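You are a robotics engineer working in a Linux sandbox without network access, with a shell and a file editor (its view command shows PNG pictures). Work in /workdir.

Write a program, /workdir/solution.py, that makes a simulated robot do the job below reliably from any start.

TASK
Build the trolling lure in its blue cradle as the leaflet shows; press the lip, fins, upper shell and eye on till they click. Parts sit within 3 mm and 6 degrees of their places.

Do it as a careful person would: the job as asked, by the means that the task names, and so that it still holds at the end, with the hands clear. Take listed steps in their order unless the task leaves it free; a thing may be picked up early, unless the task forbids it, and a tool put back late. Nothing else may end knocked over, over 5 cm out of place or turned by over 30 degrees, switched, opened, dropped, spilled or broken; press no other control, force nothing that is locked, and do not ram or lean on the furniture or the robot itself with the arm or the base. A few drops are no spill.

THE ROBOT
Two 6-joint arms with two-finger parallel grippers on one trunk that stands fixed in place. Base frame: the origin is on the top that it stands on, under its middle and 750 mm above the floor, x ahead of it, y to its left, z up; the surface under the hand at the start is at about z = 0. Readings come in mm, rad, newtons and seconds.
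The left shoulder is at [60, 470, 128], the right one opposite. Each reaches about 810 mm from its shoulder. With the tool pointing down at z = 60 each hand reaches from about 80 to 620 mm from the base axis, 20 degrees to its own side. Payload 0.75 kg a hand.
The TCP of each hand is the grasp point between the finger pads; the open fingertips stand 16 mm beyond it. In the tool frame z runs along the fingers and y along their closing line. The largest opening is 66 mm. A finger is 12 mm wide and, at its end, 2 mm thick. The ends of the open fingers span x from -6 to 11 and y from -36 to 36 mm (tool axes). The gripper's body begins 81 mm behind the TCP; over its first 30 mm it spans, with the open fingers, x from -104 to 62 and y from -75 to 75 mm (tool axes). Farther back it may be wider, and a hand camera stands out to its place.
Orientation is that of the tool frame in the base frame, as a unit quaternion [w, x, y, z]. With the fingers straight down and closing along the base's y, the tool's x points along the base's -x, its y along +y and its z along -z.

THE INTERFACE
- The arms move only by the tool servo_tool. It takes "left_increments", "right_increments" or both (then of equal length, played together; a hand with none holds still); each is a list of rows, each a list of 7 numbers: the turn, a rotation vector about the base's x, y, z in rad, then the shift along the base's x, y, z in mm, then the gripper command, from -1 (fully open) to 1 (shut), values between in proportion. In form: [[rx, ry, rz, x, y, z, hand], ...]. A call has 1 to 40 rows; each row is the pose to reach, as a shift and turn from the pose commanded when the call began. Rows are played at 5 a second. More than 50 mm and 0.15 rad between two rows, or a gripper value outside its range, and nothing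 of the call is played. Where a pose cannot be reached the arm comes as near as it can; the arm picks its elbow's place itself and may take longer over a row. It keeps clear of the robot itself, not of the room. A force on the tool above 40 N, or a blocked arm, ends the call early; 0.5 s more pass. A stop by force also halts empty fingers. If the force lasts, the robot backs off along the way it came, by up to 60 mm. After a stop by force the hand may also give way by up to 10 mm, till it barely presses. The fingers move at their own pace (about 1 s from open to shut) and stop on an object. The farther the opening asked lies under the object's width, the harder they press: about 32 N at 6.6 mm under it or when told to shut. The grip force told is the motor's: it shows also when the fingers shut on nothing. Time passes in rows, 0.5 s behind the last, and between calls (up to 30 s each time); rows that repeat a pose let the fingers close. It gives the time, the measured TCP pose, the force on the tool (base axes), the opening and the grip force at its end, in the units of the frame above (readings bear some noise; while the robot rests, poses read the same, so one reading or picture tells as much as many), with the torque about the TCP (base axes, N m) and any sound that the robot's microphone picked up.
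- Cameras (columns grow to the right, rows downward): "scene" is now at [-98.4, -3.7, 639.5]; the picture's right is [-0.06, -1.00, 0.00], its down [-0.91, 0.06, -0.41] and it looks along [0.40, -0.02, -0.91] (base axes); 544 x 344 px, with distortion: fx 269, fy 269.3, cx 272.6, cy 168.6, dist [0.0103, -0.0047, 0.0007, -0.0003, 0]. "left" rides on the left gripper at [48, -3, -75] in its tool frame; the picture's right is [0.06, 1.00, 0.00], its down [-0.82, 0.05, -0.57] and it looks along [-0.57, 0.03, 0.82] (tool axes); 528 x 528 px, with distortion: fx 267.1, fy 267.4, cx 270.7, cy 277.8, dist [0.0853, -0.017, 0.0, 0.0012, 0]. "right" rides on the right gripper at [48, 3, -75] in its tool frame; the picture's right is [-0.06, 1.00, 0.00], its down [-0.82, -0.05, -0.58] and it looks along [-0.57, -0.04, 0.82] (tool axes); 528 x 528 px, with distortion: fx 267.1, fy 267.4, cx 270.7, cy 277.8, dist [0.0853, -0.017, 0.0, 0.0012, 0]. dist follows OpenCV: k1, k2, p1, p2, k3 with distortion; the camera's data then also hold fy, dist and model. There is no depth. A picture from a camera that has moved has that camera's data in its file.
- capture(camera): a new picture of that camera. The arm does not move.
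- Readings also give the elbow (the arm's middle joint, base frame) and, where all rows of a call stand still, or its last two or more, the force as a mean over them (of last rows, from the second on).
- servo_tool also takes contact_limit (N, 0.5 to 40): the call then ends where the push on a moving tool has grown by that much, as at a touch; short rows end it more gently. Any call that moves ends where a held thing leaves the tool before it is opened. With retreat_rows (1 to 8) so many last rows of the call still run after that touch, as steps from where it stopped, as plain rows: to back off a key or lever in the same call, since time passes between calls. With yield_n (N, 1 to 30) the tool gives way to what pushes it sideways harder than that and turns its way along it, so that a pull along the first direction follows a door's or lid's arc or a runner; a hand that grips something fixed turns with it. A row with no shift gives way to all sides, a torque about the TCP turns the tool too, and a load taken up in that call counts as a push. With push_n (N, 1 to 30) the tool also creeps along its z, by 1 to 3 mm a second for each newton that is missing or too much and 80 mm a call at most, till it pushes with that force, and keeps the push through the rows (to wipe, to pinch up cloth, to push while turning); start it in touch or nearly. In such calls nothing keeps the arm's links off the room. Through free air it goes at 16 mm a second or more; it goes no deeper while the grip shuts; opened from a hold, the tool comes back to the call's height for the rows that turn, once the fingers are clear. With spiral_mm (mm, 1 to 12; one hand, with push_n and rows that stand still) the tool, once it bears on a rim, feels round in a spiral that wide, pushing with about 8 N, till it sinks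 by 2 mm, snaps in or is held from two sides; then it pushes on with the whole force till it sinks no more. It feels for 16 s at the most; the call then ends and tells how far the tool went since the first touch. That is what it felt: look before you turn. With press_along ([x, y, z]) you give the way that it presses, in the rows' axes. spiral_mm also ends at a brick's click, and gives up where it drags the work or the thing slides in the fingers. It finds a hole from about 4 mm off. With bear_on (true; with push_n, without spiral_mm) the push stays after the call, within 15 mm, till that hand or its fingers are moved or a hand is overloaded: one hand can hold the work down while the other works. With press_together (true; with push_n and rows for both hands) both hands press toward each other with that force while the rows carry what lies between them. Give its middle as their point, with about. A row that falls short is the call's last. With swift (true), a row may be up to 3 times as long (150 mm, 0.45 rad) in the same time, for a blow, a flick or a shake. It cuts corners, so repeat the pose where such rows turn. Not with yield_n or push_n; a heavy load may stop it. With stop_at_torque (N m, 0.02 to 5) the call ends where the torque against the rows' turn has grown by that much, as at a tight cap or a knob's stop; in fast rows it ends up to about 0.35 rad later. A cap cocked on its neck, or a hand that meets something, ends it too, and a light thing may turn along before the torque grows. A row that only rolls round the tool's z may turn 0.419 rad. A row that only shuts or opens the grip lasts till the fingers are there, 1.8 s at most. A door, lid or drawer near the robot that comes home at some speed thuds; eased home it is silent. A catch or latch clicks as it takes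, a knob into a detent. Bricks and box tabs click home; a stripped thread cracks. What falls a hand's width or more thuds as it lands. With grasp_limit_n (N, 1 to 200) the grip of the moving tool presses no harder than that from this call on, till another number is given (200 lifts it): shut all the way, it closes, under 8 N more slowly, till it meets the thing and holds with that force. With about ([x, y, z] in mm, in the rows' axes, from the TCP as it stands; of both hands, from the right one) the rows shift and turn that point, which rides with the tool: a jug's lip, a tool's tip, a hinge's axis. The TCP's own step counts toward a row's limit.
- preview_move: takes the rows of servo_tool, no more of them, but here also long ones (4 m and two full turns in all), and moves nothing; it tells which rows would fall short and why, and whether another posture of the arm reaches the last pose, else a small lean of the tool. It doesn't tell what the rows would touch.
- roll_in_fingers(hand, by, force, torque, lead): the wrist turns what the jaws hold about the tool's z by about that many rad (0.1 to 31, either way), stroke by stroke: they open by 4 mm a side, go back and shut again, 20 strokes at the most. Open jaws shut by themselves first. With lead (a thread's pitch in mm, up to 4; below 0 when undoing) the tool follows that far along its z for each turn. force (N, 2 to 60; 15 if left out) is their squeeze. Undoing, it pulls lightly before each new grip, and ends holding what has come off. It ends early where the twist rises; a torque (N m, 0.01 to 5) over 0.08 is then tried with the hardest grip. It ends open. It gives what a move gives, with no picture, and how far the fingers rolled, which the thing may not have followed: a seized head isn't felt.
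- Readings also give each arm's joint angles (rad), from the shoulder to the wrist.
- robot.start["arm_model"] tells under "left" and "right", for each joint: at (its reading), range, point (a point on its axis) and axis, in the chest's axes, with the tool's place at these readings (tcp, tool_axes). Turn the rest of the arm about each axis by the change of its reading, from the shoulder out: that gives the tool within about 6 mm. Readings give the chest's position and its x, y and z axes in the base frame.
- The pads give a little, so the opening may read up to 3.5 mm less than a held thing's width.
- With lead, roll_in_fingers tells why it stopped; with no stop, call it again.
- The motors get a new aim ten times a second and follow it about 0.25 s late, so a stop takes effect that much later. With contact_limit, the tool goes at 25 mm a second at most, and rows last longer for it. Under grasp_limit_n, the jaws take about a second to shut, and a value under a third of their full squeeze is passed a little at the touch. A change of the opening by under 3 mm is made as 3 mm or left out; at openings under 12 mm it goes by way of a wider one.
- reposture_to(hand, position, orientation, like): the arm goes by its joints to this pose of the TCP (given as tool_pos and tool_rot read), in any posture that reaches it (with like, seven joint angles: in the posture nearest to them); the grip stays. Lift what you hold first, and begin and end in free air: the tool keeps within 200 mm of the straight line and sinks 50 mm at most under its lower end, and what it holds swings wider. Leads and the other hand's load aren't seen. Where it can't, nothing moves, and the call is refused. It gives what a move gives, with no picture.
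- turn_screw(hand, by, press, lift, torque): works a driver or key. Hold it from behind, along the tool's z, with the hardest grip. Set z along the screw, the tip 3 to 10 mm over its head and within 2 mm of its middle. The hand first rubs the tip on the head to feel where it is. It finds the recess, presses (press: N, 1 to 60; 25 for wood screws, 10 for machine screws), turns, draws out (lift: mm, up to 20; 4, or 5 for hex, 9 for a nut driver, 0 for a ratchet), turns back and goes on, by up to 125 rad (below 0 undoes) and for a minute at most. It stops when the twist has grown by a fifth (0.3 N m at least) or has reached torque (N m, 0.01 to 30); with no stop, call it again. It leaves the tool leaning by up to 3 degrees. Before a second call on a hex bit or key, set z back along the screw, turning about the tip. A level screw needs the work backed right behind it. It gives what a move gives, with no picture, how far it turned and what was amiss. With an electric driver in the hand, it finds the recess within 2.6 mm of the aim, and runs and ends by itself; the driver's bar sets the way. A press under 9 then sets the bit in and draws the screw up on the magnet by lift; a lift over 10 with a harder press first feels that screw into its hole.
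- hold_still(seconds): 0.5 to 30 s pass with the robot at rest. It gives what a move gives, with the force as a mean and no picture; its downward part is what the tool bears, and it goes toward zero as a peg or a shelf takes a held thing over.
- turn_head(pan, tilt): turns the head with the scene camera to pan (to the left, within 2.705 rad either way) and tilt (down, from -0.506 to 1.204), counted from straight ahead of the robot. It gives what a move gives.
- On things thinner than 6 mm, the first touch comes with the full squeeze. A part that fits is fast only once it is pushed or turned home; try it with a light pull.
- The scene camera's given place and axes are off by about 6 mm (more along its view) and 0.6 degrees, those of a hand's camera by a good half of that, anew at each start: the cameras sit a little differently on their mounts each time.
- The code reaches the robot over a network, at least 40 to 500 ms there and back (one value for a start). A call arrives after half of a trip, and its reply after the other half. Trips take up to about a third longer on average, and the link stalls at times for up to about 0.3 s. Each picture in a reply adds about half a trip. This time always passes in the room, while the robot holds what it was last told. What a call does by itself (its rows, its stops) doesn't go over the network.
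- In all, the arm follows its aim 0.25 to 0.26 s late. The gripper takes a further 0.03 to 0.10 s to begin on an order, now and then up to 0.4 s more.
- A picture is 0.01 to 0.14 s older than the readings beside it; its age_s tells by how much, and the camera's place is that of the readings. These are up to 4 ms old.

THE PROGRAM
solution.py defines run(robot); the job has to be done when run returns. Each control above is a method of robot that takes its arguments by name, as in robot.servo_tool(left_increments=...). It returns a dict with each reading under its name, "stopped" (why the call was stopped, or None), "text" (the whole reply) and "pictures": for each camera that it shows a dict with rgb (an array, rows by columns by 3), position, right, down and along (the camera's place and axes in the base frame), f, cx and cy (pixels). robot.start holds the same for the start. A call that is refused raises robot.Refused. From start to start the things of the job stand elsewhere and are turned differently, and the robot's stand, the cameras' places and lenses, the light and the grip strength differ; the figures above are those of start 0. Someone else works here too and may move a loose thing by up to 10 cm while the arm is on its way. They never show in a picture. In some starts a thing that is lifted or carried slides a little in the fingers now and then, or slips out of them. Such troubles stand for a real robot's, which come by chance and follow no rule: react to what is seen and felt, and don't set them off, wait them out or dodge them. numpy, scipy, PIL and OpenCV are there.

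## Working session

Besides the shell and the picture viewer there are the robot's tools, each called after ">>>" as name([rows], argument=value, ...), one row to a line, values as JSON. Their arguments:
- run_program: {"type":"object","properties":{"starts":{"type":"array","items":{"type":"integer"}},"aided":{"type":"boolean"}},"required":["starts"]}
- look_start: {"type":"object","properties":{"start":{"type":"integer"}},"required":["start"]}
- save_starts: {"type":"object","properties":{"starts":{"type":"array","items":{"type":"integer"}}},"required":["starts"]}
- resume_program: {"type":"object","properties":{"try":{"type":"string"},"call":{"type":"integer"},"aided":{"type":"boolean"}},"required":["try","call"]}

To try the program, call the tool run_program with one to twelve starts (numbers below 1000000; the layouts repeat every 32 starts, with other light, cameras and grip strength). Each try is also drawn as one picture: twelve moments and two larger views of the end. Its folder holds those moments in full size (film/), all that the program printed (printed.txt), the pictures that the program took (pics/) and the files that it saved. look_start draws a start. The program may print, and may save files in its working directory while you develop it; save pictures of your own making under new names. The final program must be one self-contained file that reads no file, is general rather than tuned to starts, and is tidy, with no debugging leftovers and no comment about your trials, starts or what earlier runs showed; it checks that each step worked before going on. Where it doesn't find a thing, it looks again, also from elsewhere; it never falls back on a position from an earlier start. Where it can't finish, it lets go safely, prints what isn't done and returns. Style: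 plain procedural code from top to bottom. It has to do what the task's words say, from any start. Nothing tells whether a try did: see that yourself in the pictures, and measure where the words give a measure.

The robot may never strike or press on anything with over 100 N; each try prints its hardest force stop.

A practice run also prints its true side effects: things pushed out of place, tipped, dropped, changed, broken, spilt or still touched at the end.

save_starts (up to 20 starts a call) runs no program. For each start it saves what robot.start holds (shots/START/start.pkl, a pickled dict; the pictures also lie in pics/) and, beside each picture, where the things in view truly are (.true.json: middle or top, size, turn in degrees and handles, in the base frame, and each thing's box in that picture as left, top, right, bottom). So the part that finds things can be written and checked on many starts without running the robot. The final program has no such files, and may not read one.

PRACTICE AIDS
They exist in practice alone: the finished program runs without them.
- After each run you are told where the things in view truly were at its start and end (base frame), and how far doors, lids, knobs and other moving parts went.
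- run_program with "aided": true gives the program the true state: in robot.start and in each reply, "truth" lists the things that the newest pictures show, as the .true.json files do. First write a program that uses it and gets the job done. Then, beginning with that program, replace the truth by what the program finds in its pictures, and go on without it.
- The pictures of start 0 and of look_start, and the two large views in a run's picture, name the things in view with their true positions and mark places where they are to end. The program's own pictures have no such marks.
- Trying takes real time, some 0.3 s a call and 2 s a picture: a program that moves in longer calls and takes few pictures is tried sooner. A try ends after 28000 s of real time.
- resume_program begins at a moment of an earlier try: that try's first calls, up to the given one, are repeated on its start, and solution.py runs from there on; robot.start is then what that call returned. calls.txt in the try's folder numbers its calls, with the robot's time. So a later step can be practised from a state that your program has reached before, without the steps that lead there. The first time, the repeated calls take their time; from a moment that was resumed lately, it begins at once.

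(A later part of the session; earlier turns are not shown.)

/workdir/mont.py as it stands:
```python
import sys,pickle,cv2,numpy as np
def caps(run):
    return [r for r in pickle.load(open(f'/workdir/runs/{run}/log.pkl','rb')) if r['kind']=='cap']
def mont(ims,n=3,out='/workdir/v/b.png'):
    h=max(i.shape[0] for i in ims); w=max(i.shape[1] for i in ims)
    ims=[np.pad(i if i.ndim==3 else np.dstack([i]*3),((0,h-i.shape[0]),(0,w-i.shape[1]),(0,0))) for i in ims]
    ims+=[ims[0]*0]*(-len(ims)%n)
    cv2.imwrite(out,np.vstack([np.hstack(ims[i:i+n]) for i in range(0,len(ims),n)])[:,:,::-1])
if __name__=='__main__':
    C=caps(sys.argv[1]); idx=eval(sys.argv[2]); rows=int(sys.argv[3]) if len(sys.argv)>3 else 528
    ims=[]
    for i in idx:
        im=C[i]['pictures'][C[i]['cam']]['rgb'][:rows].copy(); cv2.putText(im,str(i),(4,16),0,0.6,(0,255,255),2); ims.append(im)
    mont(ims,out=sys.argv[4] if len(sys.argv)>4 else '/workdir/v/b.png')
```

>>> run_program(starts=[16,17,18,19,20,21,22,23,24,25,26,27], aided=false)

```text
start 16: the program ran to its end; ended at 2304 s after 1449 calls; force stops 0; side effects: none; picture: runs/037_start16/film.png
truly, at the start (base frame, mm): lower lure shell middle [318.0, 179.0, 24.0], turned -90.0 degrees; lead ballast weight middle [308.0, 369.0, 11.0], turned 16.0 degrees; lead ballast weight middle [228.0, 378.0, 11.0], turned 162.0 degrees; brass ballast weight middle [105.0, 225.0, 20.0], turned -104.0 degrees; brass ballast weight middle [141.0, 255.0, 20.0], turned 158.0 degrees; rattle ball middle [383.0, 98.0, 6.0], turned -21.0 degrees; hook swivel middle [240.0, 138.0, 23.0], turned -90.0 degrees; hook swivel middle [240.0, 76.0, 23.0], turned -90.0 degrees; hook swivel middle [240.0, 14.0, 23.0],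 turned -90.0 degrees; diving lip middle [258.0, -118.0, 26.0], turned -2.0 degrees; tail fin middle [127.0, -188.0, 19.0], turned 174.0 degrees; back fin middle [188.0, -211.0, 24.0], turned -90.0 degrees; belly fin middle [54.0, -104.0, 4.0], turned -154.0 degrees; upper lure shell middle [318.0, -90.0, 30.0], turned -90.0 degrees; lure eye middle [244.0, -228.0, 17.0], turned 174.0 degrees; lure work board middle [218.0, 50.0, 15.0], turned -90.0 degrees
truly, at the end (base frame, mm): lower lure shell middle [146.0, 51.0, 34.0], turned -90.0 degrees; lead ballast weight middle [136.0, 91.0, 44.0], turned -42.0 degrees; lead ballast weight middle [136.0, 67.0, 44.0], turned 119.0 degrees; hook swivel middle [123.0, 115.0, 44.0], turned 180.0 degrees; hook swivel middle [309.0, 73.0, 15.0], turned 180.0 degrees; hook swivel middle [149.0, 153.0, 44.0], turned 89.0 degrees; diving lip middle [259.0, -119.0, 26.0], turned -2.0 degrees; tail fin middle [129.0, -187.0, 18.0], turned 170.0 degrees; back fin middle [188.0, -211.0, 24.0], turned -90.0 degrees; belly fin middle [54.0, -104.0, 4.0], turned -154.0 degrees; upper lure shell middle [318.0, -90.0, 30.0], turned -90.0 degrees; lure eye middle [244.0, -228.0, 17.0], turned 174.0 degrees; paint box middle [299.0, -640.0, 8.0], turned -175.0 degrees; lure work board middle [218.0, 50.0, 15.0], turned -90.0 degrees; lure cradle middle [146.0, 52.0, 26.0], turned -90.0 degrees; leaflet middle [485.0, 50.0, 133.0], turned -90.0 degrees
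swivel FAILED; Not done: swivel, swivel, lip, belly fin, back fin, tail fin, upper shell, eye
calls 1449 pics 294 sim t 2304 real 2746 cpu 235

start 17: the program ran to its end; ended at 1827 s after 907 calls; force stops 0; side effects: none; picture: runs/037_start17/film.png
truly, at the start (base frame, mm): lower lure shell middle [318.0, 179.0, 24.0], turned -90.0 degrees; lead ballast weight middle [99.0, 236.0, 21.0], turned 78.0 degrees; lead ballast weight middle [145.0, 352.0, 21.0], turned -160.0 degrees; brass ballast weight middle [137.0, 244.0, 20.0], turned 0.0 degrees; brass ballast weight middle [322.0, 308.0, 20.0], turned 27.0 degrees; rattle ball middle [215.0, 203.0, 16.0], turned -173.0 degrees; rattle ball middle [267.0, 125.0, 16.0], turned 56.0 degrees; hook swivel middle [240.0, 138.0, 23.0], turned -90.0 degrees; hook swivel middle [240.0, 76.0, 23.0], turned -90.0 degrees; hook swivel middle [240.0, 14.0, 23.0], turned -90.0 degrees; diving lip middle [246.0, -83.0, 31.0], turned -130.0 degrees; tail fin middle [181.0, -144.0, 18.0], turned 174.0 degrees; back fin middle [267.0, -273.0, 8.0], turned 132.0 degrees; belly fin middle [108.0, -142.0, 14.0], turned -50.0 degrees; upper lure shell middle [318.0, -90.0, 30.0], turned -90.0 degrees; lure eye middle [259.0, -181.0, 17.0], turned -3.0 degrees
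truly, at the end (base frame, mm): lower lure shell middle [146.0, 51.0, 34.0], turned -90.0 degrees; hook swivel middle [148.0, 153.0, 44.0], turned 89.0 degrees; diving lip middle [121.0, 154.0, 44.0], turned -90.0 degrees; tail fin middle [146.0, -62.0, 44.0], turned -90.0 degrees; back fin middle [174.0, 24.0, 44.0], turned -90.0 degrees; belly fin middle [127.0, -30.0, 44.0], turned -90.0 degrees; upper lure shell middle [146.0, 51.0, 54.0], turned -90.0 degrees; lure eye middle [151.0, 131.0, 62.0], turned -109.0 degrees; paint box middle [299.0, -640.0, 8.0], turned -175.0 degrees; leaflet middle [482.0, 102.0, 133.0], turned -91.0 degrees; lure work board middle [218.0, 50.0, 15.0], turned -90.0 degrees; lure cradle middle [146.0, 53.0, 26.0], turned -90.0 degrees; steel parts dish middle [479.0, 650.0, 21.0], turned 90.0 degrees; tall glass middle [501.0, -651.0, 75.0], turned 90.0 degrees
The lure is built.
calls 907 pics 216 sim t 1827 real 2200 cpu 118

start 18: the program ran to its end; ended at 1431 s after 875 calls; force stops 0; side effects: none; picture: runs/037_start18/film.png
truly, at the start (base frame, mm): lower lure shell middle [368.0, 129.0, 24.0], turned -90.0 degrees; lead ballast weight middle [241.0, 333.0, 6.0], turned 180.0 degrees; lead ballast weight middle [290.0, 330.0, 11.0], turned -52.0 degrees; brass ballast weight middle [316.0, 263.0, 20.0], turned -54.0 degrees; brass ballast weight middle [171.0, 168.0, 20.0], turned -8.0 degrees; rattle ball middle [248.0, 212.0, 16.0], turned -162.0 degrees; rattle ball middle [378.0, -11.0, 16.0], turned -81.0 degrees; rattle ball middle [422.0, 142.0, 6.0], turned -11.0 degrees; hook swivel middle [290.0, 88.0, 23.0], turned -90.0 degrees; hook swivel middle [290.0, 26.0, 23.0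], turned -90.0 degrees; hook swivel middle [290.0, -36.0, 23.0], turned -90.0 degrees; diving lip middle [296.0, -133.0, 31.0], turned -130.0 degrees; tail fin middle [105.0, -265.0, 9.0], turned 36.0 degrees; back fin middle [238.0, -261.0, 24.0], turned -90.0 degrees; belly fin middle [93.0, -203.0, 4.0], turned -80.0 degrees; upper lure shell middle [368.0, -140.0, 30.0], turned -90.0 degrees
truly, at the end (base frame, mm): lower lure shell middle [196.0, 1.0, 34.0], turned -90.0 degrees; diving lip middle [171.0, 104.0, 44.0], turned -90.0 degrees; tail fin middle [196.0, -112.0, 44.0], turned -90.0 degrees; back fin middle [224.0, -25.0, 44.0], turned -88.0 degrees; belly fin middle [177.0, -80.0, 44.0], turned -90.0 degrees; upper lure shell middle [196.0, 2.0, 54.0], turned -90.0 degrees; lure eye middle [201.0, 81.0, 62.0], turned -76.0 degrees; paint box middle [349.0, -690.0, 8.0], turned -175.0 degrees; steel parts dish middle [529.0, 600.0, 21.0], turned 90.0 degrees; lure cradle middle [196.0, 3.0, 26.0], turned -90.0 degrees; lure work board middle [268.0, 0.0, 15.0], turned -90.0 degrees; art brush middle [534.0, -688.0, 126.0], turned 140.0 degrees; art brush middle [544.0, -682.0, 126.0], turned 108.0 degrees; art brush middle [529.0, -705.0, 126.0], turned -172.0 degrees; leaflet middle [538.0, -36.0, 133.0], turned -90.0 degrees; art brush middle [536.0, -715.0, 125.0], turned -175.0 degrees
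The lure is built.
calls 875 pics 206 sim t 1431 real 1951 cpu 133

start 19: the program ran to its end; ended at 2956 s after 1631 calls; force stops 0; side effects: none; picture: runs/037_start19/film.png
truly, at the start (base frame, mm): lower lure shell middle [368.0, 179.0, 24.0], turned -90.0 degrees; lead ballast weight middle [279.0, 382.0, 6.0], turned 180.0 degrees; lead ballast weight middle [242.0, 304.0, 21.0], turned 166.0 degrees; rattle ball middle [261.0, 47.0, 16.0], turned 168.0 degrees; rattle ball middle [276.0, 220.0, 24.0], turned -90.0 degrees; hook swivel middle [290.0, 138.0, 23.0], turned -90.0 degrees; hook swivel middle [290.0, 76.0, 23.0], turned -90.0 degrees; hook swivel middle [290.0, 14.0, 23.0], turned -90.0 degrees; diving lip middle [296.0, -83.0, 31.0], turned -130.0 degrees; tail fin middle [219.0, -217.0, 19.0], turned -89.0 degrees; back fin middle [308.0, -278.0, 8.0], turned -165.0 degrees; belly fin middle [174.0, -112.0, 14.0], turned 110.0 degrees; upper lure shell middle [368.0, -90.0, 30.0], turned -90.0 degrees; lure eye middle [285.0, -200.0, 17.0], turned -87.0 degrees; leaflet middle [534.0, -67.0, 133.0], turned -88.0 degrees; lure work board middle [268.0, 50.0, 15.0], turned -90.0 degrees
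truly, at the end (base frame, mm): lower lure shell middle [196.0, 51.0, 34.0], turned -90.0 degrees; hook swivel middle [173.0, 115.0, 44.0], turned -180.0 degrees; diving lip middle [171.0, 153.0, 44.0], turned -89.0 degrees; tail fin middle [196.0, -63.0, 44.0], turned -90.0 degrees; back fin middle [224.0, 24.0, 44.0], turned -90.0 degrees; belly fin middle [177.0, -31.0, 44.0], turned -90.0 degrees; upper lure shell middle [196.0, 51.0, 54.0], turned -90.0 degrees; lure eye middle [201.0, 131.0, 62.0], turned 146.0 degrees; paint box middle [349.0, -640.0, 8.0], turned -175.0 degrees; lure cradle middle [196.0, 52.0, 26.0], turned -90.0 degrees; lure work board middle [268.0, 50.0, 15.0], turned -90.0 degrees; leaflet middle [534.0, -67.0, 133.0], turned -88.0 degrees; steel parts dish middle [529.0, 650.0, 21.0], turned 90.0 degrees
The lure is built.
calls 1631 pics 327 sim t 2956 real 3109 cpu 178

start 20: the program ran to its end; ended at 2789 s after 1625 calls; force stops 0; side effects: none; picture: runs/037_start20/film.png
truly, at the start (base frame, mm): lower lure shell middle [418.0, 79.0, 24.0], turned -90.0 degrees; lead ballast weight middle [226.0, 118.0, 21.0], turned 47.0 degrees; lead ballast weight middle [204.0, 253.0, 21.0], turned 143.0 degrees; brass ballast weight middle [447.0, 220.0, 20.0], turned -105.0 degrees; brass ballast weight middle [391.0, 225.0, 20.0], turned 48.0 degrees; rattle ball middle [348.0, 253.0, 16.0], turned -121.0 degrees; rattle ball middle [307.0, 166.0, 16.0], turned 95.0 degrees; rattle ball middle [395.0, -49.0, 16.0], turned -55.0 degrees; hook swivel middle [340.0, 38.0, 23.0], turned -90.0 degrees; hook swivel middle [340.0, -24.0, 23.0], turned -90.0 degrees; hook swivel middle [340.0, -86.0,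 23.0], turned -90.0 degrees; diving lip middle [346.0, -183.0, 31.0], turned -130.0 degrees; tail fin middle [167.0, -216.0, 10.0], turned -174.0 degrees; back fin middle [318.0, -383.0, 4.0], turned 26.0 degrees; belly fin middle [264.0, -202.0, 14.0], turned 3.0 degrees; upper lure shell middle [418.0, -190.0, 30.0], turned -90.0 degrees
truly, at the end (base frame, mm): lower lure shell middle [246.0, -48.0, 34.0], turned -90.0 degrees; hook swivel middle [248.0, 54.0, 44.0], turned 91.0 degrees; hook swivel middle [224.0, 16.0, 44.0], turned 179.0 degrees; diving lip middle [221.0, 54.0, 44.0], turned -90.0 degrees; tail fin middle [246.0, -162.0, 44.0], turned -90.0 degrees; back fin middle [274.0, -75.0, 44.0], turned -89.0 degrees; belly fin middle [227.0, -129.0, 44.0], turned -90.0 degrees; upper lure shell middle [246.0, -48.0, 54.0], turned -90.0 degrees; lure eye middle [216.0, 111.0, 17.0], turned -82.0 degrees; lure cradle middle [246.0, -47.0, 26.0], turned -90.0 degrees; lure work board middle [318.0, -50.0, 15.0], turned -90.0 degrees; steel parts dish middle [579.0, 550.0, 21.0], turned 90.0 degrees; leaflet middle [587.0, -100.0, 133.0], turned -88.0 degrees; paint box middle [399.0, -740.0, 8.0], turned -175.0 degrees
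eye FAILED; Not done: eye
calls 1625 pics 316 sim t 2789 real 3069 cpu 193

start 21: the program ran to its end; ended at 2865 s after 1294 calls; force stops 0; side effects: none; picture: runs/037_start21/film.png
truly, at the start (base frame, mm): lower lure shell middle [368.0, 129.0, 24.0], turned -90.0 degrees; lead ballast weight middle [103.0, 168.0, 6.0], turned -92.0 degrees; lead ballast weight middle [204.0, 303.0, 21.0], turned 115.0 degrees; brass ballast weight middle [238.0, 176.0, 20.0], turned -123.0 degrees; brass ballast weight middle [153.0, 189.0, 20.0], turned -34.0 degrees; rattle ball middle [313.0, 243.0, 16.0], turned 44.0 degrees; rattle ball middle [293.0, 129.0, 16.0], turned 29.0 degrees; rattle ball middle [260.0, 226.0, 16.0], turned 68.0 degrees; hook swivel middle [290.0, 88.0, 23.0], turned -90.0 degrees; hook swivel middle [290.0, 26.0, 23.0], turned -90.0 degrees; hook swivel middle [290.0, -36.0, 23.0], turned -90.0 degrees; diving lip middle [259.0, -161.0, 26.0], turned 169.0 degrees; tail fin middle [198.0, -268.0, 17.0], turned 60.0 degrees; back fin middle [277.0, -260.0, 14.0], turned 98.0 degrees; belly fin middle [144.0, -182.0, 14.0], turned -87.0 degrees; upper lure shell middle [368.0, -140.0, 30.0], turned -90.0 degrees
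truly, at the end (base frame, mm): lower lure shell middle [196.0, 2.0, 34.0], turned -90.0 degrees; diving lip middle [171.0, 104.0, 44.0], turned -90.0 degrees; tail fin middle [196.0, -112.0, 44.0], turned -90.0 degrees; back fin middle [223.0, -25.0, 44.0], turned -90.0 degrees; belly fin middle [177.0, -80.0, 44.0], turned -91.0 degrees; upper lure shell middle [196.0, 2.0, 54.0], turned -90.0 degrees; lure eye middle [200.0, 82.0, 62.0], turned -3.0 degrees; paint box middle [349.0, -690.0, 8.0], turned -175.0 degrees; steel parts dish middle [529.0, 600.0, 21.0], turned 90.0 degrees; lure cradle middle [196.0, 3.0, 26.0], turned -90.0 degrees; lure work board middle [268.0, 0.0, 15.0], turned -90.0 degrees; leaflet middle [547.0, 46.0, 133.0], turned -88.0 degrees
The lure is built.
calls 1294 pics 312 sim t 2865 real 3191 cpu 324

start 22: the program ran to its end; ended at 2030 s after 1050 calls; force stops 0; side effects: none; picture: runs/037_start22/film.png
truly, at the start (base frame, mm): lower lure shell middle [318.0, 129.0, 24.0], turned -90.0 degrees; lead ballast weight middle [48.0, 122.0, 6.0], turned 91.0 degrees; lead ballast weight middle [278.0, 286.0, 21.0], turned 29.0 degrees; brass ballast weight middle [246.0, 235.0, 20.0], turned 118.0 degrees; brass ballast weight middle [130.0, 189.0, 20.0], turned 5.0 degrees; rattle ball middle [266.0, 18.0, 16.0], turned -168.0 degrees; rattle ball middle [271.0, 157.0, 16.0], turned 163.0 degrees; hook swivel middle [240.0, 88.0, 23.0], turned -90.0 degrees; hook swivel middle [240.0, 26.0, 23.0], turned -90.0 degrees; hook swivel middle [240.0, -36.0, 23.0], turned -90.0 degrees; diving lip middle [246.0, -133.0, 31.0], turned -130.0 degrees; tail fin middle [170.0, -168.0, 18.0], turned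 -85.0 degrees; back fin middle [193.0, -349.0, 4.0], turned -161.0 degrees; belly fin middle [102.0, -199.0, 14.0], turned 76.0 degrees; upper lure shell middle [318.0, -140.0, 30.0], turned -90.0 degrees; lure eye middle [277.0, -271.0, 17.0], turned -59.0 degrees
truly, at the end (base frame, mm): lower lure shell middle [146.0, 2.0, 34.0], turned -90.0 degrees; hook swivel middle [148.0, 104.0, 44.0], turned 90.0 degrees; hook swivel middle [123.0, 66.0, 44.0], turned -180.0 degrees; diving lip middle [121.0, 104.0, 44.0], turned -90.0 degrees; tail fin middle [146.0, -112.0, 44.0], turned -90.0 degrees; back fin middle [174.0, -25.0, 44.0], turned -90.0 degrees; belly fin middle [127.0, -79.0, 44.0], turned -90.0 degrees; upper lure shell middle [146.0, 2.0, 54.0], turned -90.0 degrees; lure eye middle [151.0, 82.0, 62.0], turned 165.0 degrees; steel parts dish middle [479.0, 600.0, 21.0], turned 90.0 degrees; paint box middle [299.0, -690.0, 8.0], turned -175.0 degrees; art brush middle [484.0, -688.0, 126.0], turned 140.0 degrees; art brush middle [494.0, -682.0, 126.0], turned 108.0 degrees; lure work board middle [218.0, 0.0, 15.0], turned -90.0 degrees; lure cradle middle [146.0, 3.0, 26.0], turned -90.0 degrees; tall glass middle [501.0, -701.0, 75.0], turned 90.0 degrees
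The lure is built.
calls 1050 pics 238 sim t 2030 real 2367 cpu 122

start 23: the program ran to its end; ended at 816 s after 380 calls; force stops 0; side effects: none; picture: runs/037_start23/film.png
truly, at the start (base frame, mm): lower lure shell middle [318.0, 179.0, 24.0], turned -90.0 degrees; lead ballast weight middle [329.0, 347.0, 21.0], turned -56.0 degrees; lead ballast weight middle [119.0, 349.0, 21.0], turned 55.0 degrees; brass ballast weight middle [93.0, 196.0, 20.0], turned -59.0 degrees; brass ballast weight middle [113.0, 253.0, 20.0], turned 131.0 degrees; rattle ball middle [395.0, 185.0, 6.0], turned 80.0 degrees; hook swivel middle [240.0, 138.0, 23.0], turned -90.0 degrees; hook swivel middle [240.0, 76.0, 23.0], turned -90.0 degrees; hook swivel middle [240.0, 14.0, 23.0], turned -90.0 degrees; diving lip middle [235.0, -160.0, 26.0], turned -50.0 degrees; tail fin middle [74.0, -205.0, 12.0], turned -34.0 degrees; back fin middle [307.0, -255.0, 12.0], turned -23.0 degrees; belly fin middle [72.0, -100.0, 11.0], turned -88.0 degrees; upper lure shell middle [318.0, -90.0, 30.0], turned -90.0 degrees; lure eye middle [242.0, -219.0, 17.0], turned -7.0 degrees; lure work board middle [218.0, 50.0, 15.0], turned -90.0 degrees
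truly, at the end (base frame, mm): lower lure shell middle [146.0, 53.0, 34.0], turned -90.0 degrees; lead ballast weight middle [136.0, 93.0, 44.0], turned -100.0 degrees; lead ballast weight middle [119.0, 349.0, 21.0], turned 55.0 degrees; brass ballast weight middle [93.0, 196.0, 20.0], turned -59.0 degrees; brass ballast weight middle [113.0, 253.0, 20.0], turned 131.0 degrees; rattle ball middle [395.0, 185.0, 6.0], turned 80.0 degrees; hook swivel middle [240.0, 138.0, 23.0], turned -90.0 degrees; hook swivel middle [240.0, 76.0, 23.0], turned -90.0 degrees; hook swivel middle [240.0, 14.0, 23.0], turned -90.0 degrees; diving lip middle [235.0, -159.0, 26.0], turned -50.0 degrees; tail fin middle [74.0, -204.0, 12.0], turned -34.0 degrees; back fin middle [307.0, -255.0, 12.0], turned -23.0 degrees; belly fin middle [72.0, -100.0, 11.0], turned -88.0 degrees; upper lure shell middle [318.0, -90.0, 30.0], turned -90.0 degrees; lure eye middle [242.0, -219.0, 17.0], turned -7.0 degrees; paint box middle [299.0, -640.0, 8.0], turned -175.0 degrees
lead FAILED; Not done: lead, brass, brass, ball, ball, ball, swivel, swivel, swivel, lip, belly fin, back fin, tail fin, upper shell, eye
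calls 380 pics 143 sim t 816 real 1326 cpu 217

start 24: the program ran to its end; ended at 1539 s after 927 calls; force stops 0; side effects: none; picture: runs/037_start24/film.png
truly, at the start (base frame, mm): lower lure shell middle [318.0, 79.0, 24.0], turned -90.0 degrees; lead ballast weight middle [140.0, 213.0, 21.0], turned -152.0 degrees; lead ballast weight middle [60.0, 79.0, 6.0], turned -90.0 degrees; brass ballast weight middle [356.0, 207.0, 20.0], turned 167.0 degrees; brass ballast weight middle [120.0, 152.0, 20.0], turned -167.0 degrees; rattle ball middle [238.0, 152.0, 16.0], turned -103.0 degrees; rattle ball middle [384.0, -86.0, 6.0], turned 5.0 degrees; hook swivel middle [240.0, 38.0, 23.0], turned -90.0 degrees; hook swivel middle [240.0, -24.0, 23.0], turned -90.0 degrees; hook swivel middle [240.0, -86.0, 23.0], turned -90.0 degrees; diving lip middle [236.0, -149.0, 26.0], turned -140.0 degrees; tail fin middle [87.0, -317.0, 14.0], turned -68.0 degrees; back fin middle [232.0, -308.0, 14.0], turned 125.0 degrees; belly fin middle [108.0, -220.0, 14.0], turned -117.0 degrees; upper lure shell middle [318.0, -190.0, 30.0], turned -90.0 degrees; lure eye middle [321.0, -325.0, 17.0], turned -41.0 degrees
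truly, at the end (base frame, mm): lower lure shell middle [146.0, -48.0, 34.0], turned -90.0 degrees; lead ballast weight middle [136.0, -7.0, 44.0], turned 178.0 degrees; lead ballast weight middle [136.0, -32.0, 44.0], turned -57.0 degrees; hook swivel middle [240.0, 38.0, 23.0], turned -90.0 degrees; hook swivel middle [240.0, -24.0, 23.0], turned -90.0 degrees; hook swivel middle [240.0, -86.0, 23.0], turned -90.0 degrees; diving lip middle [236.0, -149.0, 26.0], turned -140.0 degrees; tail fin middle [87.0, -317.0, 14.0], turned -69.0 degrees; back fin middle [232.0, -308.0, 14.0], turned 125.0 degrees; belly fin middle [108.0, -220.0, 14.0], turned -117.0 degrees; upper lure shell middle [318.0, -190.0, 30.0], turned -90.0 degrees; lure eye middle [321.0, -325.0, 17.0], turned -41.0 degrees; steel parts dish middle [479.0, 550.0, 21.0], turned 90.0 degrees; leaflet middle [486.0, -123.0, 133.0], turned -90.0 degrees; lure work board middle [218.0, -50.0, 15.0], turned -90.0 degrees; lure cradle middle [146.0, -47.0, 26.0], turned -90.0 degrees
ball FAILED; Not done: ball, swivel, swivel, swivel, lip, belly fin, back fin, tail fin, upper shell, eye
calls 927 pics 307 sim t 1538 real 2011 cpu 182

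start 25: the program ran to its end; ended at 1887 s after 1083 calls; force stops 0; side effects: none; picture: runs/037_start25/film.png
truly, at the start (base frame, mm): lower lure shell middle [418.0, 79.0, 24.0], turned -90.0 degrees; lead ballast weight middle [166.0, 231.0, 11.0], turned -27.0 degrees; lead ballast weight middle [284.0, 155.0, 21.0], turned -77.0 degrees; brass ballast weight middle [419.0, 231.0, 20.0], turned -12.0 degrees; brass ballast weight middle [315.0, 275.0, 10.0], turned 22.0 degrees; rattle ball middle [313.0, -90.0, 16.0], turned 136.0 degrees; rattle ball middle [345.0, 98.0, 16.0], turned -169.0 degrees; hook swivel middle [340.0, 38.0, 23.0], turned -90.0 degrees; hook swivel middle [340.0, -24.0, 23.0], turned -90.0 degrees; hook swivel middle [340.0, -86.0, 23.0], turned -90.0 degrees; diving lip middle [346.0, -183.0, 31.0], turned -130.0 degrees; tail fin middle [179.0, -287.0, 12.0], turned 22.0 degrees; back fin middle [289.0, -254.0, 14.0], turned 79.0 degrees; belly fin middle [148.0, -169.0, 4.0], turned 32.0 degrees; upper lure shell middle [418.0, -190.0, 30.0], turned -90.0 degrees; lure eye middle [426.0, -328.0, 17.0], turned 146.0 degrees
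truly, at the end (base frame, mm): lower lure shell middle [247.0, -48.0, 34.0], turned -90.0 degrees; lead ballast weight middle [237.0, -32.0, 44.0], turned -44.0 degrees; lead ballast weight middle [236.0, -8.0, 44.0], turned 32.0 degrees; hook swivel middle [249.0, 54.0, 44.0], turned 90.0 degrees; hook swivel middle [230.0, -100.0, 44.0], turned 180.0 degrees; hook swivel middle [223.0, 16.0, 44.0], turned 179.0 degrees; diving lip middle [221.0, 54.0, 44.0], turned -89.0 degrees; tail fin middle [179.0, -287.0, 12.0], turned 22.0 degrees; back fin middle [290.0, -254.0, 14.0], turned 79.0 degrees; belly fin middle [242.0, -192.0, 14.0], turned -37.0 degrees; upper lure shell middle [418.0, -190.0, 30.0], turned -90.0 degrees; lure eye middle [426.0, -328.0, 17.0], turned 146.0 degrees; lure cradle middle [247.0, -47.0, 26.0], turned -90.0 degrees; lure work board middle [318.0, -50.0, 15.0], turned -90.0 degrees; steel parts dish middle [579.0, 550.0, 21.0], turned 90.0 degrees; paint box middle [399.0, -740.0, 8.0], turned -175.0 degrees
belly fin FAILED; Not done: belly fin, back fin, tail fin, upper shell, eye
calls 1083 pics 329 sim t 1887 real 2406 cpu 325

start 26: the program ran to its end; ended at 3638 s after 2065 calls; force stops 1, the hardest at 61 N; side effects: none; picture: runs/037_start26/film.png
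truly, at the start (base frame, mm): lower lure shell middle [418.0, 229.0, 24.0], turned -90.0 degrees; lead ballast weight middle [162.0, 256.0, 11.0], turned -132.0 degrees; lead ballast weight middle [371.0, 395.0, 21.0], turned 45.0 degrees; brass ballast weight middle [184.0, 347.0, 20.0], turned 27.0 degrees; rattle ball middle [250.0, 430.0, 6.0], turned 63.0 degrees; rattle ball middle [366.0, 232.0, 16.0], turned 28.0 degrees; rattle ball middle [280.0, 237.0, 16.0], turned 58.0 degrees; hook swivel middle [340.0, 188.0, 23.0], turned -90.0 degrees; hook swivel middle [340.0, 126.0, 23.0], turned -90.0 degrees; hook swivel middle [340.0, 64.0, 23.0], turned -90.0 degrees; diving lip middle [338.0, -114.0, 26.0], turned -15.0 degrees; tail fin middle [213.0, -157.0, 24.0], turned -90.0 degrees; back fin middle [314.0, -252.0, 4.0], turned 41.0 degrees; belly fin middle [267.0, -53.0, 14.0], turned -177.0 degrees; upper lure shell middle [418.0, -40.0, 30.0], turned -90.0 degrees; lure eye middle [379.0, -196.0, 17.0], turned -167.0 degrees
truly, at the end (base frame, mm): lower lure shell middle [244.0, 102.0, 34.0], turned -90.0 degrees; hook swivel middle [222.0, 165.0, 44.0], turned 180.0 degrees; hook swivel middle [247.0, 203.0, 44.0], turned 90.0 degrees; hook swivel middle [228.0, 50.0, 44.0], turned -180.0 degrees; diving lip middle [219.0, 204.0, 44.0], turned -89.0 degrees; tail fin middle [244.0, -12.0, 44.0], turned -90.0 degrees; back fin middle [272.0, 75.0, 44.0], turned -90.0 degrees; belly fin middle [226.0, 20.0, 44.0], turned -90.0 degrees; upper lure shell middle [245.0, 102.0, 54.0], turned -90.0 degrees; lure eye middle [250.0, 182.0, 62.0], turned -124.0 degrees; paint box middle [399.0, -590.0, 8.0], turned -175.0 degrees; lure cradle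 middle [245.0, 103.0, 26.0], turned -90.0 degrees; lure work board middle [321.0, 106.0, 15.0], turned -90.0 degrees; art brush middle [594.0, -582.0, 126.0], turned 108.0 degrees; tall glass middle [601.0, -601.0, 75.0], turned 90.0 degrees
The lure is built.
calls 2065 pics 463 sim t 3638 real 4499 cpu 377

start 27: the program ran to its end; ended at 1643 s after 1040 calls; force stops 0; side effects: none; picture: runs/037_start27/film.png
truly, at the start (base frame, mm): lower lure shell middle [318.0, 79.0, 24.0], turned -90.0 degrees; lead ballast weight middle [218.0, 199.0, 21.0], turned 129.0 degrees; lead ballast weight middle [122.0, 105.0, 21.0], turned 58.0 degrees; brass ballast weight middle [318.0, 213.0, 20.0], turned -116.0 degrees; brass ballast weight middle [83.0, 211.0, 20.0], turned -27.0 degrees; rattle ball middle [289.0, 236.0, 16.0], turned 175.0 degrees; rattle ball middle [392.0, 32.0, 6.0], turned 93.0 degrees; hook swivel middle [240.0, 38.0, 23.0], turned -90.0 degrees; hook swivel middle [240.0, -24.0, 23.0], turned -90.0 degrees; hook swivel middle [240.0, -86.0, 23.0], turned -90.0 degrees; diving lip middle [244.0, -239.0, 26.0], turned -74.0 degrees; tail fin middle [73.0, -255.0, 12.0], turned 29.0 degrees; back fin middle [204.0, -382.0, 4.0], turned 139.0 degrees; belly fin middle [169.0, -274.0, 14.0], turned 168.0 degrees; upper lure shell middle [318.0, -190.0, 30.0], turned -90.0 degrees; lure eye middle [276.0, -326.0, 17.0], turned -165.0 degrees
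truly, at the end (base frame, mm): lower lure shell middle [146.0, -48.0, 34.0], turned -90.0 degrees; hook swivel middle [147.0, 54.0, 44.0], turned 90.0 degrees; hook swivel middle [124.0, 16.0, 44.0], turned 180.0 degrees; diving lip middle [121.0, 54.0, 44.0], turned -91.0 degrees; tail fin middle [146.0, -162.0, 44.0], turned -90.0 degrees; back fin middle [174.0, -75.0, 44.0], turned -90.0 degrees; belly fin middle [127.0, -129.0, 44.0], turned -92.0 degrees; upper lure shell middle [146.0, -48.0, 54.0], turned -90.0 degrees; lure eye middle [151.0, 32.0, 62.0], turned -120.0 degrees; steel parts dish middle [479.0, 550.0, 21.0], turned 90.0 degrees; lure work board middle [218.0, -50.0, 15.0], turned -90.0 degrees; lure cradle middle [146.0, -47.0, 26.0], turned -90.0 degrees; leaflet middle [495.0, 44.0, 133.0], turned -90.0 degrees; paint box middle [299.0, -740.0, 8.0], turned -175.0 degrees
The lure is built.
calls 1040 pics 255 sim t 1643 real 2265 cpu 149
```

```bash
cd /workdir; cat sm.py; cat lib.py; cat hv.py vw.py; for s in 16 17 18 19 20 21 22 23 24 25 26 27; do echo -n "$s: "; grep -E '=====' runs/037_start$s/trace.txt | awk '{printf "%s%s@%s ", $3,$NF,$1}'; echo; done
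```

```text
import sys,glob,re
# sm.py run [kinds regex] [only-odd]: one line per step
pat=sys.argv[2] if len(sys.argv)>2 else '.'
odd=len(sys.argv)>3
for f in sorted(glob.glob('/workdir/runs/%s*/trace.txt'%sys.argv[1])):
    s=open(f).read(); name=f.split('/')[-2].split('start')[1]
    for blk in re.split(r'(?m)^(?=\d+ =====)',s)[1:]:
        L=[l.split(' ',2) for l in blk.strip().split('\n')]
        if not re.search(pat,L[0][2]): continue
        o=[name,L[0][0],L[0][2]+':']; cnt={}
        for i,l in enumerate(L[1:],1):
            w=l[1]; a=l[2] if len(l)>2 else ''; nx=L[i+1][1] if i+1<len(L) else ''; cnt[w]=cnt.get(w,0)+1
            num=re.findall(r'-?\d+\.?\d*(?:e-?\d+)?|inf',a)
            if w=='plan': o.append(a[0].upper()+('r' if 'True' in a else '')+num[-1][:3])
            elif w=='lifted': o.append('w'+num[0][:-1]+'@'+l[0])
            elif w=='miss': o.append('m') if o[-1][0]!='m' else o.append(o.pop()+'m')
            elif w=='low': o.append('h%.1f'%float(num[2]))
            elif w=='felt': o.append('f%.1f'%float(num[2]))
            elif w=='reply': o.append('<'+a.replace('the force on the tool passed i','F').replace('the held thing left the tool','LEFT').replace(' ','')[:14]+'>')
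            elif w=='press' and nx!='press': o.append('p'+num[0])
            elif w=='seat': o.append('s'+num[6][1:]); cnt['lowseat']=cnt.get('lowseat',0)+(float(num[6])<.36)
            elif w=='search': o.append('S') if o[-1][0]!='S' else o.append(o.pop()+'S')
            elif w=='confirm': 
                if float(num[-1])<.33: o.append('c'+num[-1][1:])
            elif w=='poke': o.append('POKE%.1f'%float(num[2]))
            elif w=='TRUE': o.append('T'+re.sub(r'array|[()\[\] ]|\.0|\.(?=[,\]])','',a.split(') (')[0]))
            elif w not in('low','held','lure','watch','at','MARK','press','rock','shut','rested'): o.append('{'+w+' '+a[:40]+'}')
        if odd and cnt.get('plan')==1 and cnt.get('low')==1 and not cnt.get('lowseat') and not any(k in cnt for k in('felt','poke','search','reseat','LOST','bumped','wide','strayed')) and cnt.get('miss',0)<4: continue
        print(' '.join(o))
import glob,pickle,time,sys,os,json
for _f in sorted(glob.glob('/workdir/src/*.py')): exec(compile(open(_f).read(),_f,'exec'))
from mont import mont
np.set_printoptions(precision=2,suppress=True,linewidth=190)
def dots(view,P,s=1,im=None,c=(0,255,255),gamma=1):
    if im is None: im=cv2.resize((255*(view['rgb']/255.)**gamma).astype(np.uint8),None,fx=s,fy=s,interpolation=cv2.INTER_CUBIC)
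    for u in project(view,np.asarray(P,float)):
        if (np.abs(u)<900).all(): cv2.circle(im,tuple(((u+.5)*s-.5).round().astype(int)),1 if s>1 else 0,c,-1)
    return im
def load(run):
    LOG,st=pickle.load(open(glob.glob(f'/workdir/runs/{run}*/log.pkl')[0],'rb'))
    for k,v in st.items():
        if k in globals(): globals()[k].clear(); (globals()[k].update if isinstance(v,dict) else globals()[k].extend)(v)
    WORLD.update({k:WORLD[k].astype(np.float32) for k in ('ground','walls') if k in WORLD}); WORLD.setdefault('clicks',0); WORLD.setdefault('doubted',[]); WORLD.setdefault('failed grasps',[])
    for a in ARMS.values(): a.setdefault('refused',[]); a.setdefault('mount pull',a['mount certainty']@a.get('mount error',np.zeros(6)))
    for d in LOG['views']: d['dir']=glob.glob(f'/workdir/runs/{run}*/')[0]
    return LOG
def view_of(d):
    rgb=cv2.imdecode(d['jpg'],1) if 'jpg' in d else np.ascontiguousarray(cv2.imread(d['dir']+'views/%d.png'%d['n'])[:,:,::-1]); v=dict(d); v.update(glint=make_view(dict(rgb=rgb,f=1,cx=0,cy=0),None)['glint'],rgb=rgb,free=np.ones(rgb.shape[:2],np.uint8),smooth=cv2.GaussianBlur(rgb.astype(np.uint16)*64,(0,0),0.7))
    mask_fingers(v,d['widths'][d['hand']]); o=OTHER[d['hand']]
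    for b in hand_blocks(d['widths'][o]): blot(v['free'],v,carry(d['tools'][o],b),5)
    return v
def label(im,t):
    im=np.ascontiguousarray(im); cv2.putText(im,str(t),(4,16),0,0.55,(0,255,255),2); return im
def down(x, y, z, yaw=0, pitch=0, roll=0):
    return pose((x, y, z), spin(2, np.radians(yaw)) @ spin(1, np.radians(pitch)) @ spin(0, np.radians(roll)) @ DOWN)
def rect(v,T,a0,a1,b0,b1,s,grid=10,gamma=.6):
    """ortho onto plane z=0 of frame T; a=T.x to the right, b=T.y up"""
    a=np.arange(a0,a1,1/s); b=np.arange(b1,b0,-1/s); A,B=np.meshgrid(a,b); P=carry(T,np.stack([A,B,0*A],-1).reshape(-1,3))
    uv=project(v,P).reshape(*A.shape,2).astype(np.float32); im=cv2.remap((255*(v['rgb']/255.)**gamma).astype(np.uint8),uv,None,cv2.INTER_CUBIC)
    if grid: gridon(im,a0,a1,b0,b1,s,grid)
    return im
def gridon(im,a0,a1,b0,b1,s,grid):
    for x in np.arange(np.ceil(a0/grid)*grid,a1,grid):
        cv2.putText(im,str(int(x)),(int((x-a0)*s)-8,10),0,.38,(0,255,255),1)
        for y in np.arange(np.ceil(b0/grid)*grid,b1,grid): cv2.circle(im,(int(round((x-a0)*s)),int(round((b1-y)*s))),1,(0,255,255),-1)
    for y in np.arange(np.ceil(b0/grid)*grid,b1,grid): cv2.putText(im,str(int(y)),(0,int((b1-y)*s)+4),0,.38,(0,255,255),1)
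def crop(v,kind,T,r=None,size=300,gamma=.7,also=()):
    P=np.vstack(SHAPES[kind][0]); uv=project(v,carry(T,P)); c=(uv.max(0)+uv.min(0))/2; r=r or max((uv.max(0)-uv.min(0)).max()*.62,22); s=size/2/r
    im=cv2.warpAffine((255*(v['rgb']/255.)**gamma).astype(np.uint8),np.array([[s,0,size/2-s*c[0]],[0,s,size/2-s*c[1]]]),(size,size),flags=cv2.INTER_CUBIC)
    for k,TT,col in [(kind,T,(0,255,255))]+[(a,b,(255,0,255)) for a,b in also]:
        for u in silhouette(k,v,TT)[1]: cv2.circle(im,tuple(((u-c)*s+size/2).round().astype(int).clip(-999,999)),1,col,-1)
    return im
def ps(T): return '%s r%s'%(T[:3,3].round(1),np.degrees(turn_vector(T[:3,:3])).round(1))
KIND={'lower lure shell':'lower shell','upper lure shell':'upper shell','lead ballast weight':'lead','brass ballast weight':'brass','rattle ball':'ball','hook swivel':'swivel','diving lip':'lip','tail fin':'tail fin','back fin':'back fin','belly fin':'belly fin','lure eye':'eye'}
def survey(s):
    L=load('01[67]_start%d'%s); off=np.array([t for t in L['truth0'] if t['name']=='upper lure shell'][0]['centre'])-[100,-140,30]
    th=[]
    for d in L['views'][::-1]:
        for t in d['truth']:
            c=np.array(t['centre'])-off
            if t['name'] in KIND and not any(k==KIND[t['name']] and (np.linalg.norm(c-p)<4 or k not in('lead','brass','ball','swivel')) for k,p,_ in th): th.append((KIND[t['name']],c,t))
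    return [view_of(d) for d in L['views'] if d['tag']!='fingers'],th

def trace(*a): pass
def at_mark(run,name):
    import gzip
    st,n,off=pickle.load(gzip.open('runs/%s/mark_%s.pkl'%(run,name)))
    for k,v in st.items(): globals()[k].clear(); (globals()[k].update if isinstance(v,dict) else globals()[k].extend)(v)
    WORLD.update({k:WORLD[k].astype(np.float32) for k in ('ground','walls')}); return n
# hv.py size mm run.start:call[:count] ... crops round the held part (or the part of the tag) at the last looks before call, with the pose fitted from them
exec(open('lib.py').read())
size=int(sys.argv[1]); R=float(sys.argv[2]); ims=[]
for a in sys.argv[3:]:
    run,n,*c=a.split(':'); L=load(run.replace('.','_start')); V=[d for d in L['views'] if d['n']<=int(n)][-int(c[0] if c else 2):]
    for d in V:
        v=view_of(d); PARTS[:]=d['parts']
        held=[p for p in PARTS if p['hand']]
        cand=[p for p in PARTS if p['kind']==d['tag'][0]] or [p for e in L['views'] if e['n']<=d['n'] for p in e['parts'] if p['kind']==d['tag'][0]][-1:]
        p=(held or [min(cand,key=lambda p:np.linalg.norm(p['pose'][:3,3]-d['tools'][d['hand']][:3,3]))])[0]
        top=([q for q in PARTS if q['kind']=='upper shell' and q['seat']==0] or [lure()])[0]
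        r=R*267/np.linalg.norm(v['pose'][:3,3]-p['pose'][:3,3])
        ims.append(label(crop(views_on(p,[v])[0],p['kind'],p['pose'],r=r,size=size,also=[(top['kind'],top['pose'])]*(top is not p)),'%s:%d %s'%(run[-2:],d['n'],d['hand'][0])))
mont(ims,1560//size)
# vw.py size run.start:call[:count] ... whole pictures
exec(open('lib.py').read())
size=int(sys.argv[1]); ims=[]
for a in sys.argv[2:]:
    run,n,*c=a.split(':'); L=load(run.replace('.','_start')); V=[d for d in L['views'] if d['n']>=int(n)][:int(c[0] if c else 1)]
    for d in V: ims.append(label(cv2.resize((255*(view_of(d)['rgb']/255.)**.75).astype(np.uint8),(size,size),interpolation=cv2.INTER_AREA),'%s:%d %s'%(run[-2:],d['n'],d['hand'][0])))
mont(ims,1560//size)
16: lower0@68 lead0@155 lead1@197 brass0@246 brass1@304 ball0@348 ball1@391 ball2@426 swivel0@467 swivel1@511 
17: lower0@68 lead0@127 lead1@164 brass0@203 brass1@256 ball0@294 ball1@332 ball2@370 swivel0@407 swivel1@446 swivel2@483 lip0@535 belly0@601 back0@659 tail0@717 upper0@783 eye0@839 
18: lower0@68 lead0@109 lead1@146 brass0@207 brass1@244 ball0@287 ball1@331 ball2@370 swivel0@412 swivel1@450 swivel2@492 lip0@531 belly0@580 back0@651 tail0@713 upper0@769 eye0@812 
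19: lower0@68 lead0@145 lead1@187 brass0@227 brass1@264 ball0@308 ball1@354 ball2@393 swivel0@433 swivel1@489 swivel2@526 lip0@575 belly0@625 back0@769 tail0@815 upper0@885 eye0@934 
20: lower0@68 lead0@133 lead1@171 brass0@206 brass1@251 ball0@288 ball1@324 ball2@364 swivel0@411 swivel1@452 swivel2@508 lip0@554 belly0@620 back0@671 tail0@715 upper0@770 eye0@816 
21: lower0@68 lead0@140 lead1@199 brass0@385 brass1@431 ball0@466 ball1@500 ball2@540 swivel0@577 swivel1@627 swivel2@669 lip0@730 belly0@1009 back0@1050 tail0@1100 upper0@1189 eye0@1239 
22: lower0@68 lead0@130 lead1@179 brass0@234 brass1@267 ball0@350 ball1@394 ball2@441 swivel0@476 swivel1@544 swivel2@583 lip0@632 belly0@751 back0@820 tail0@859 upper0@913 eye0@999 
23: lower0@68 lead0@120 lead1@167 
24: lower0@68 lead0@125 lead1@160 brass0@233 brass1@279 ball0@327 ball1@364 ball2@399 
25: lower0@68 lead0@120 lead1@163 brass0@206 brass1@248 ball0@296 ball1@337 ball2@373 swivel0@418 swivel1@470 swivel2@505 lip0@546 belly0@604 
26: lower0@68 lead0@125 lead1@167 brass0@203 brass1@240 ball0@302 ball1@344 ball2@383 swivel0@422 swivel1@459 swivel2@495 lip0@549 belly0@939 back0@988 tail0@1071 upper0@1130 eye0@1182 
27: lower0@68 lead0@116 lead1@158 brass0@196 brass1@277 ball0@323 ball1@359 ball2@393 swivel0@526 swivel1@573 swivel2@624 lip0@671 belly0@768 back0@812 tail0@891 upper0@950 eye0@992 
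```

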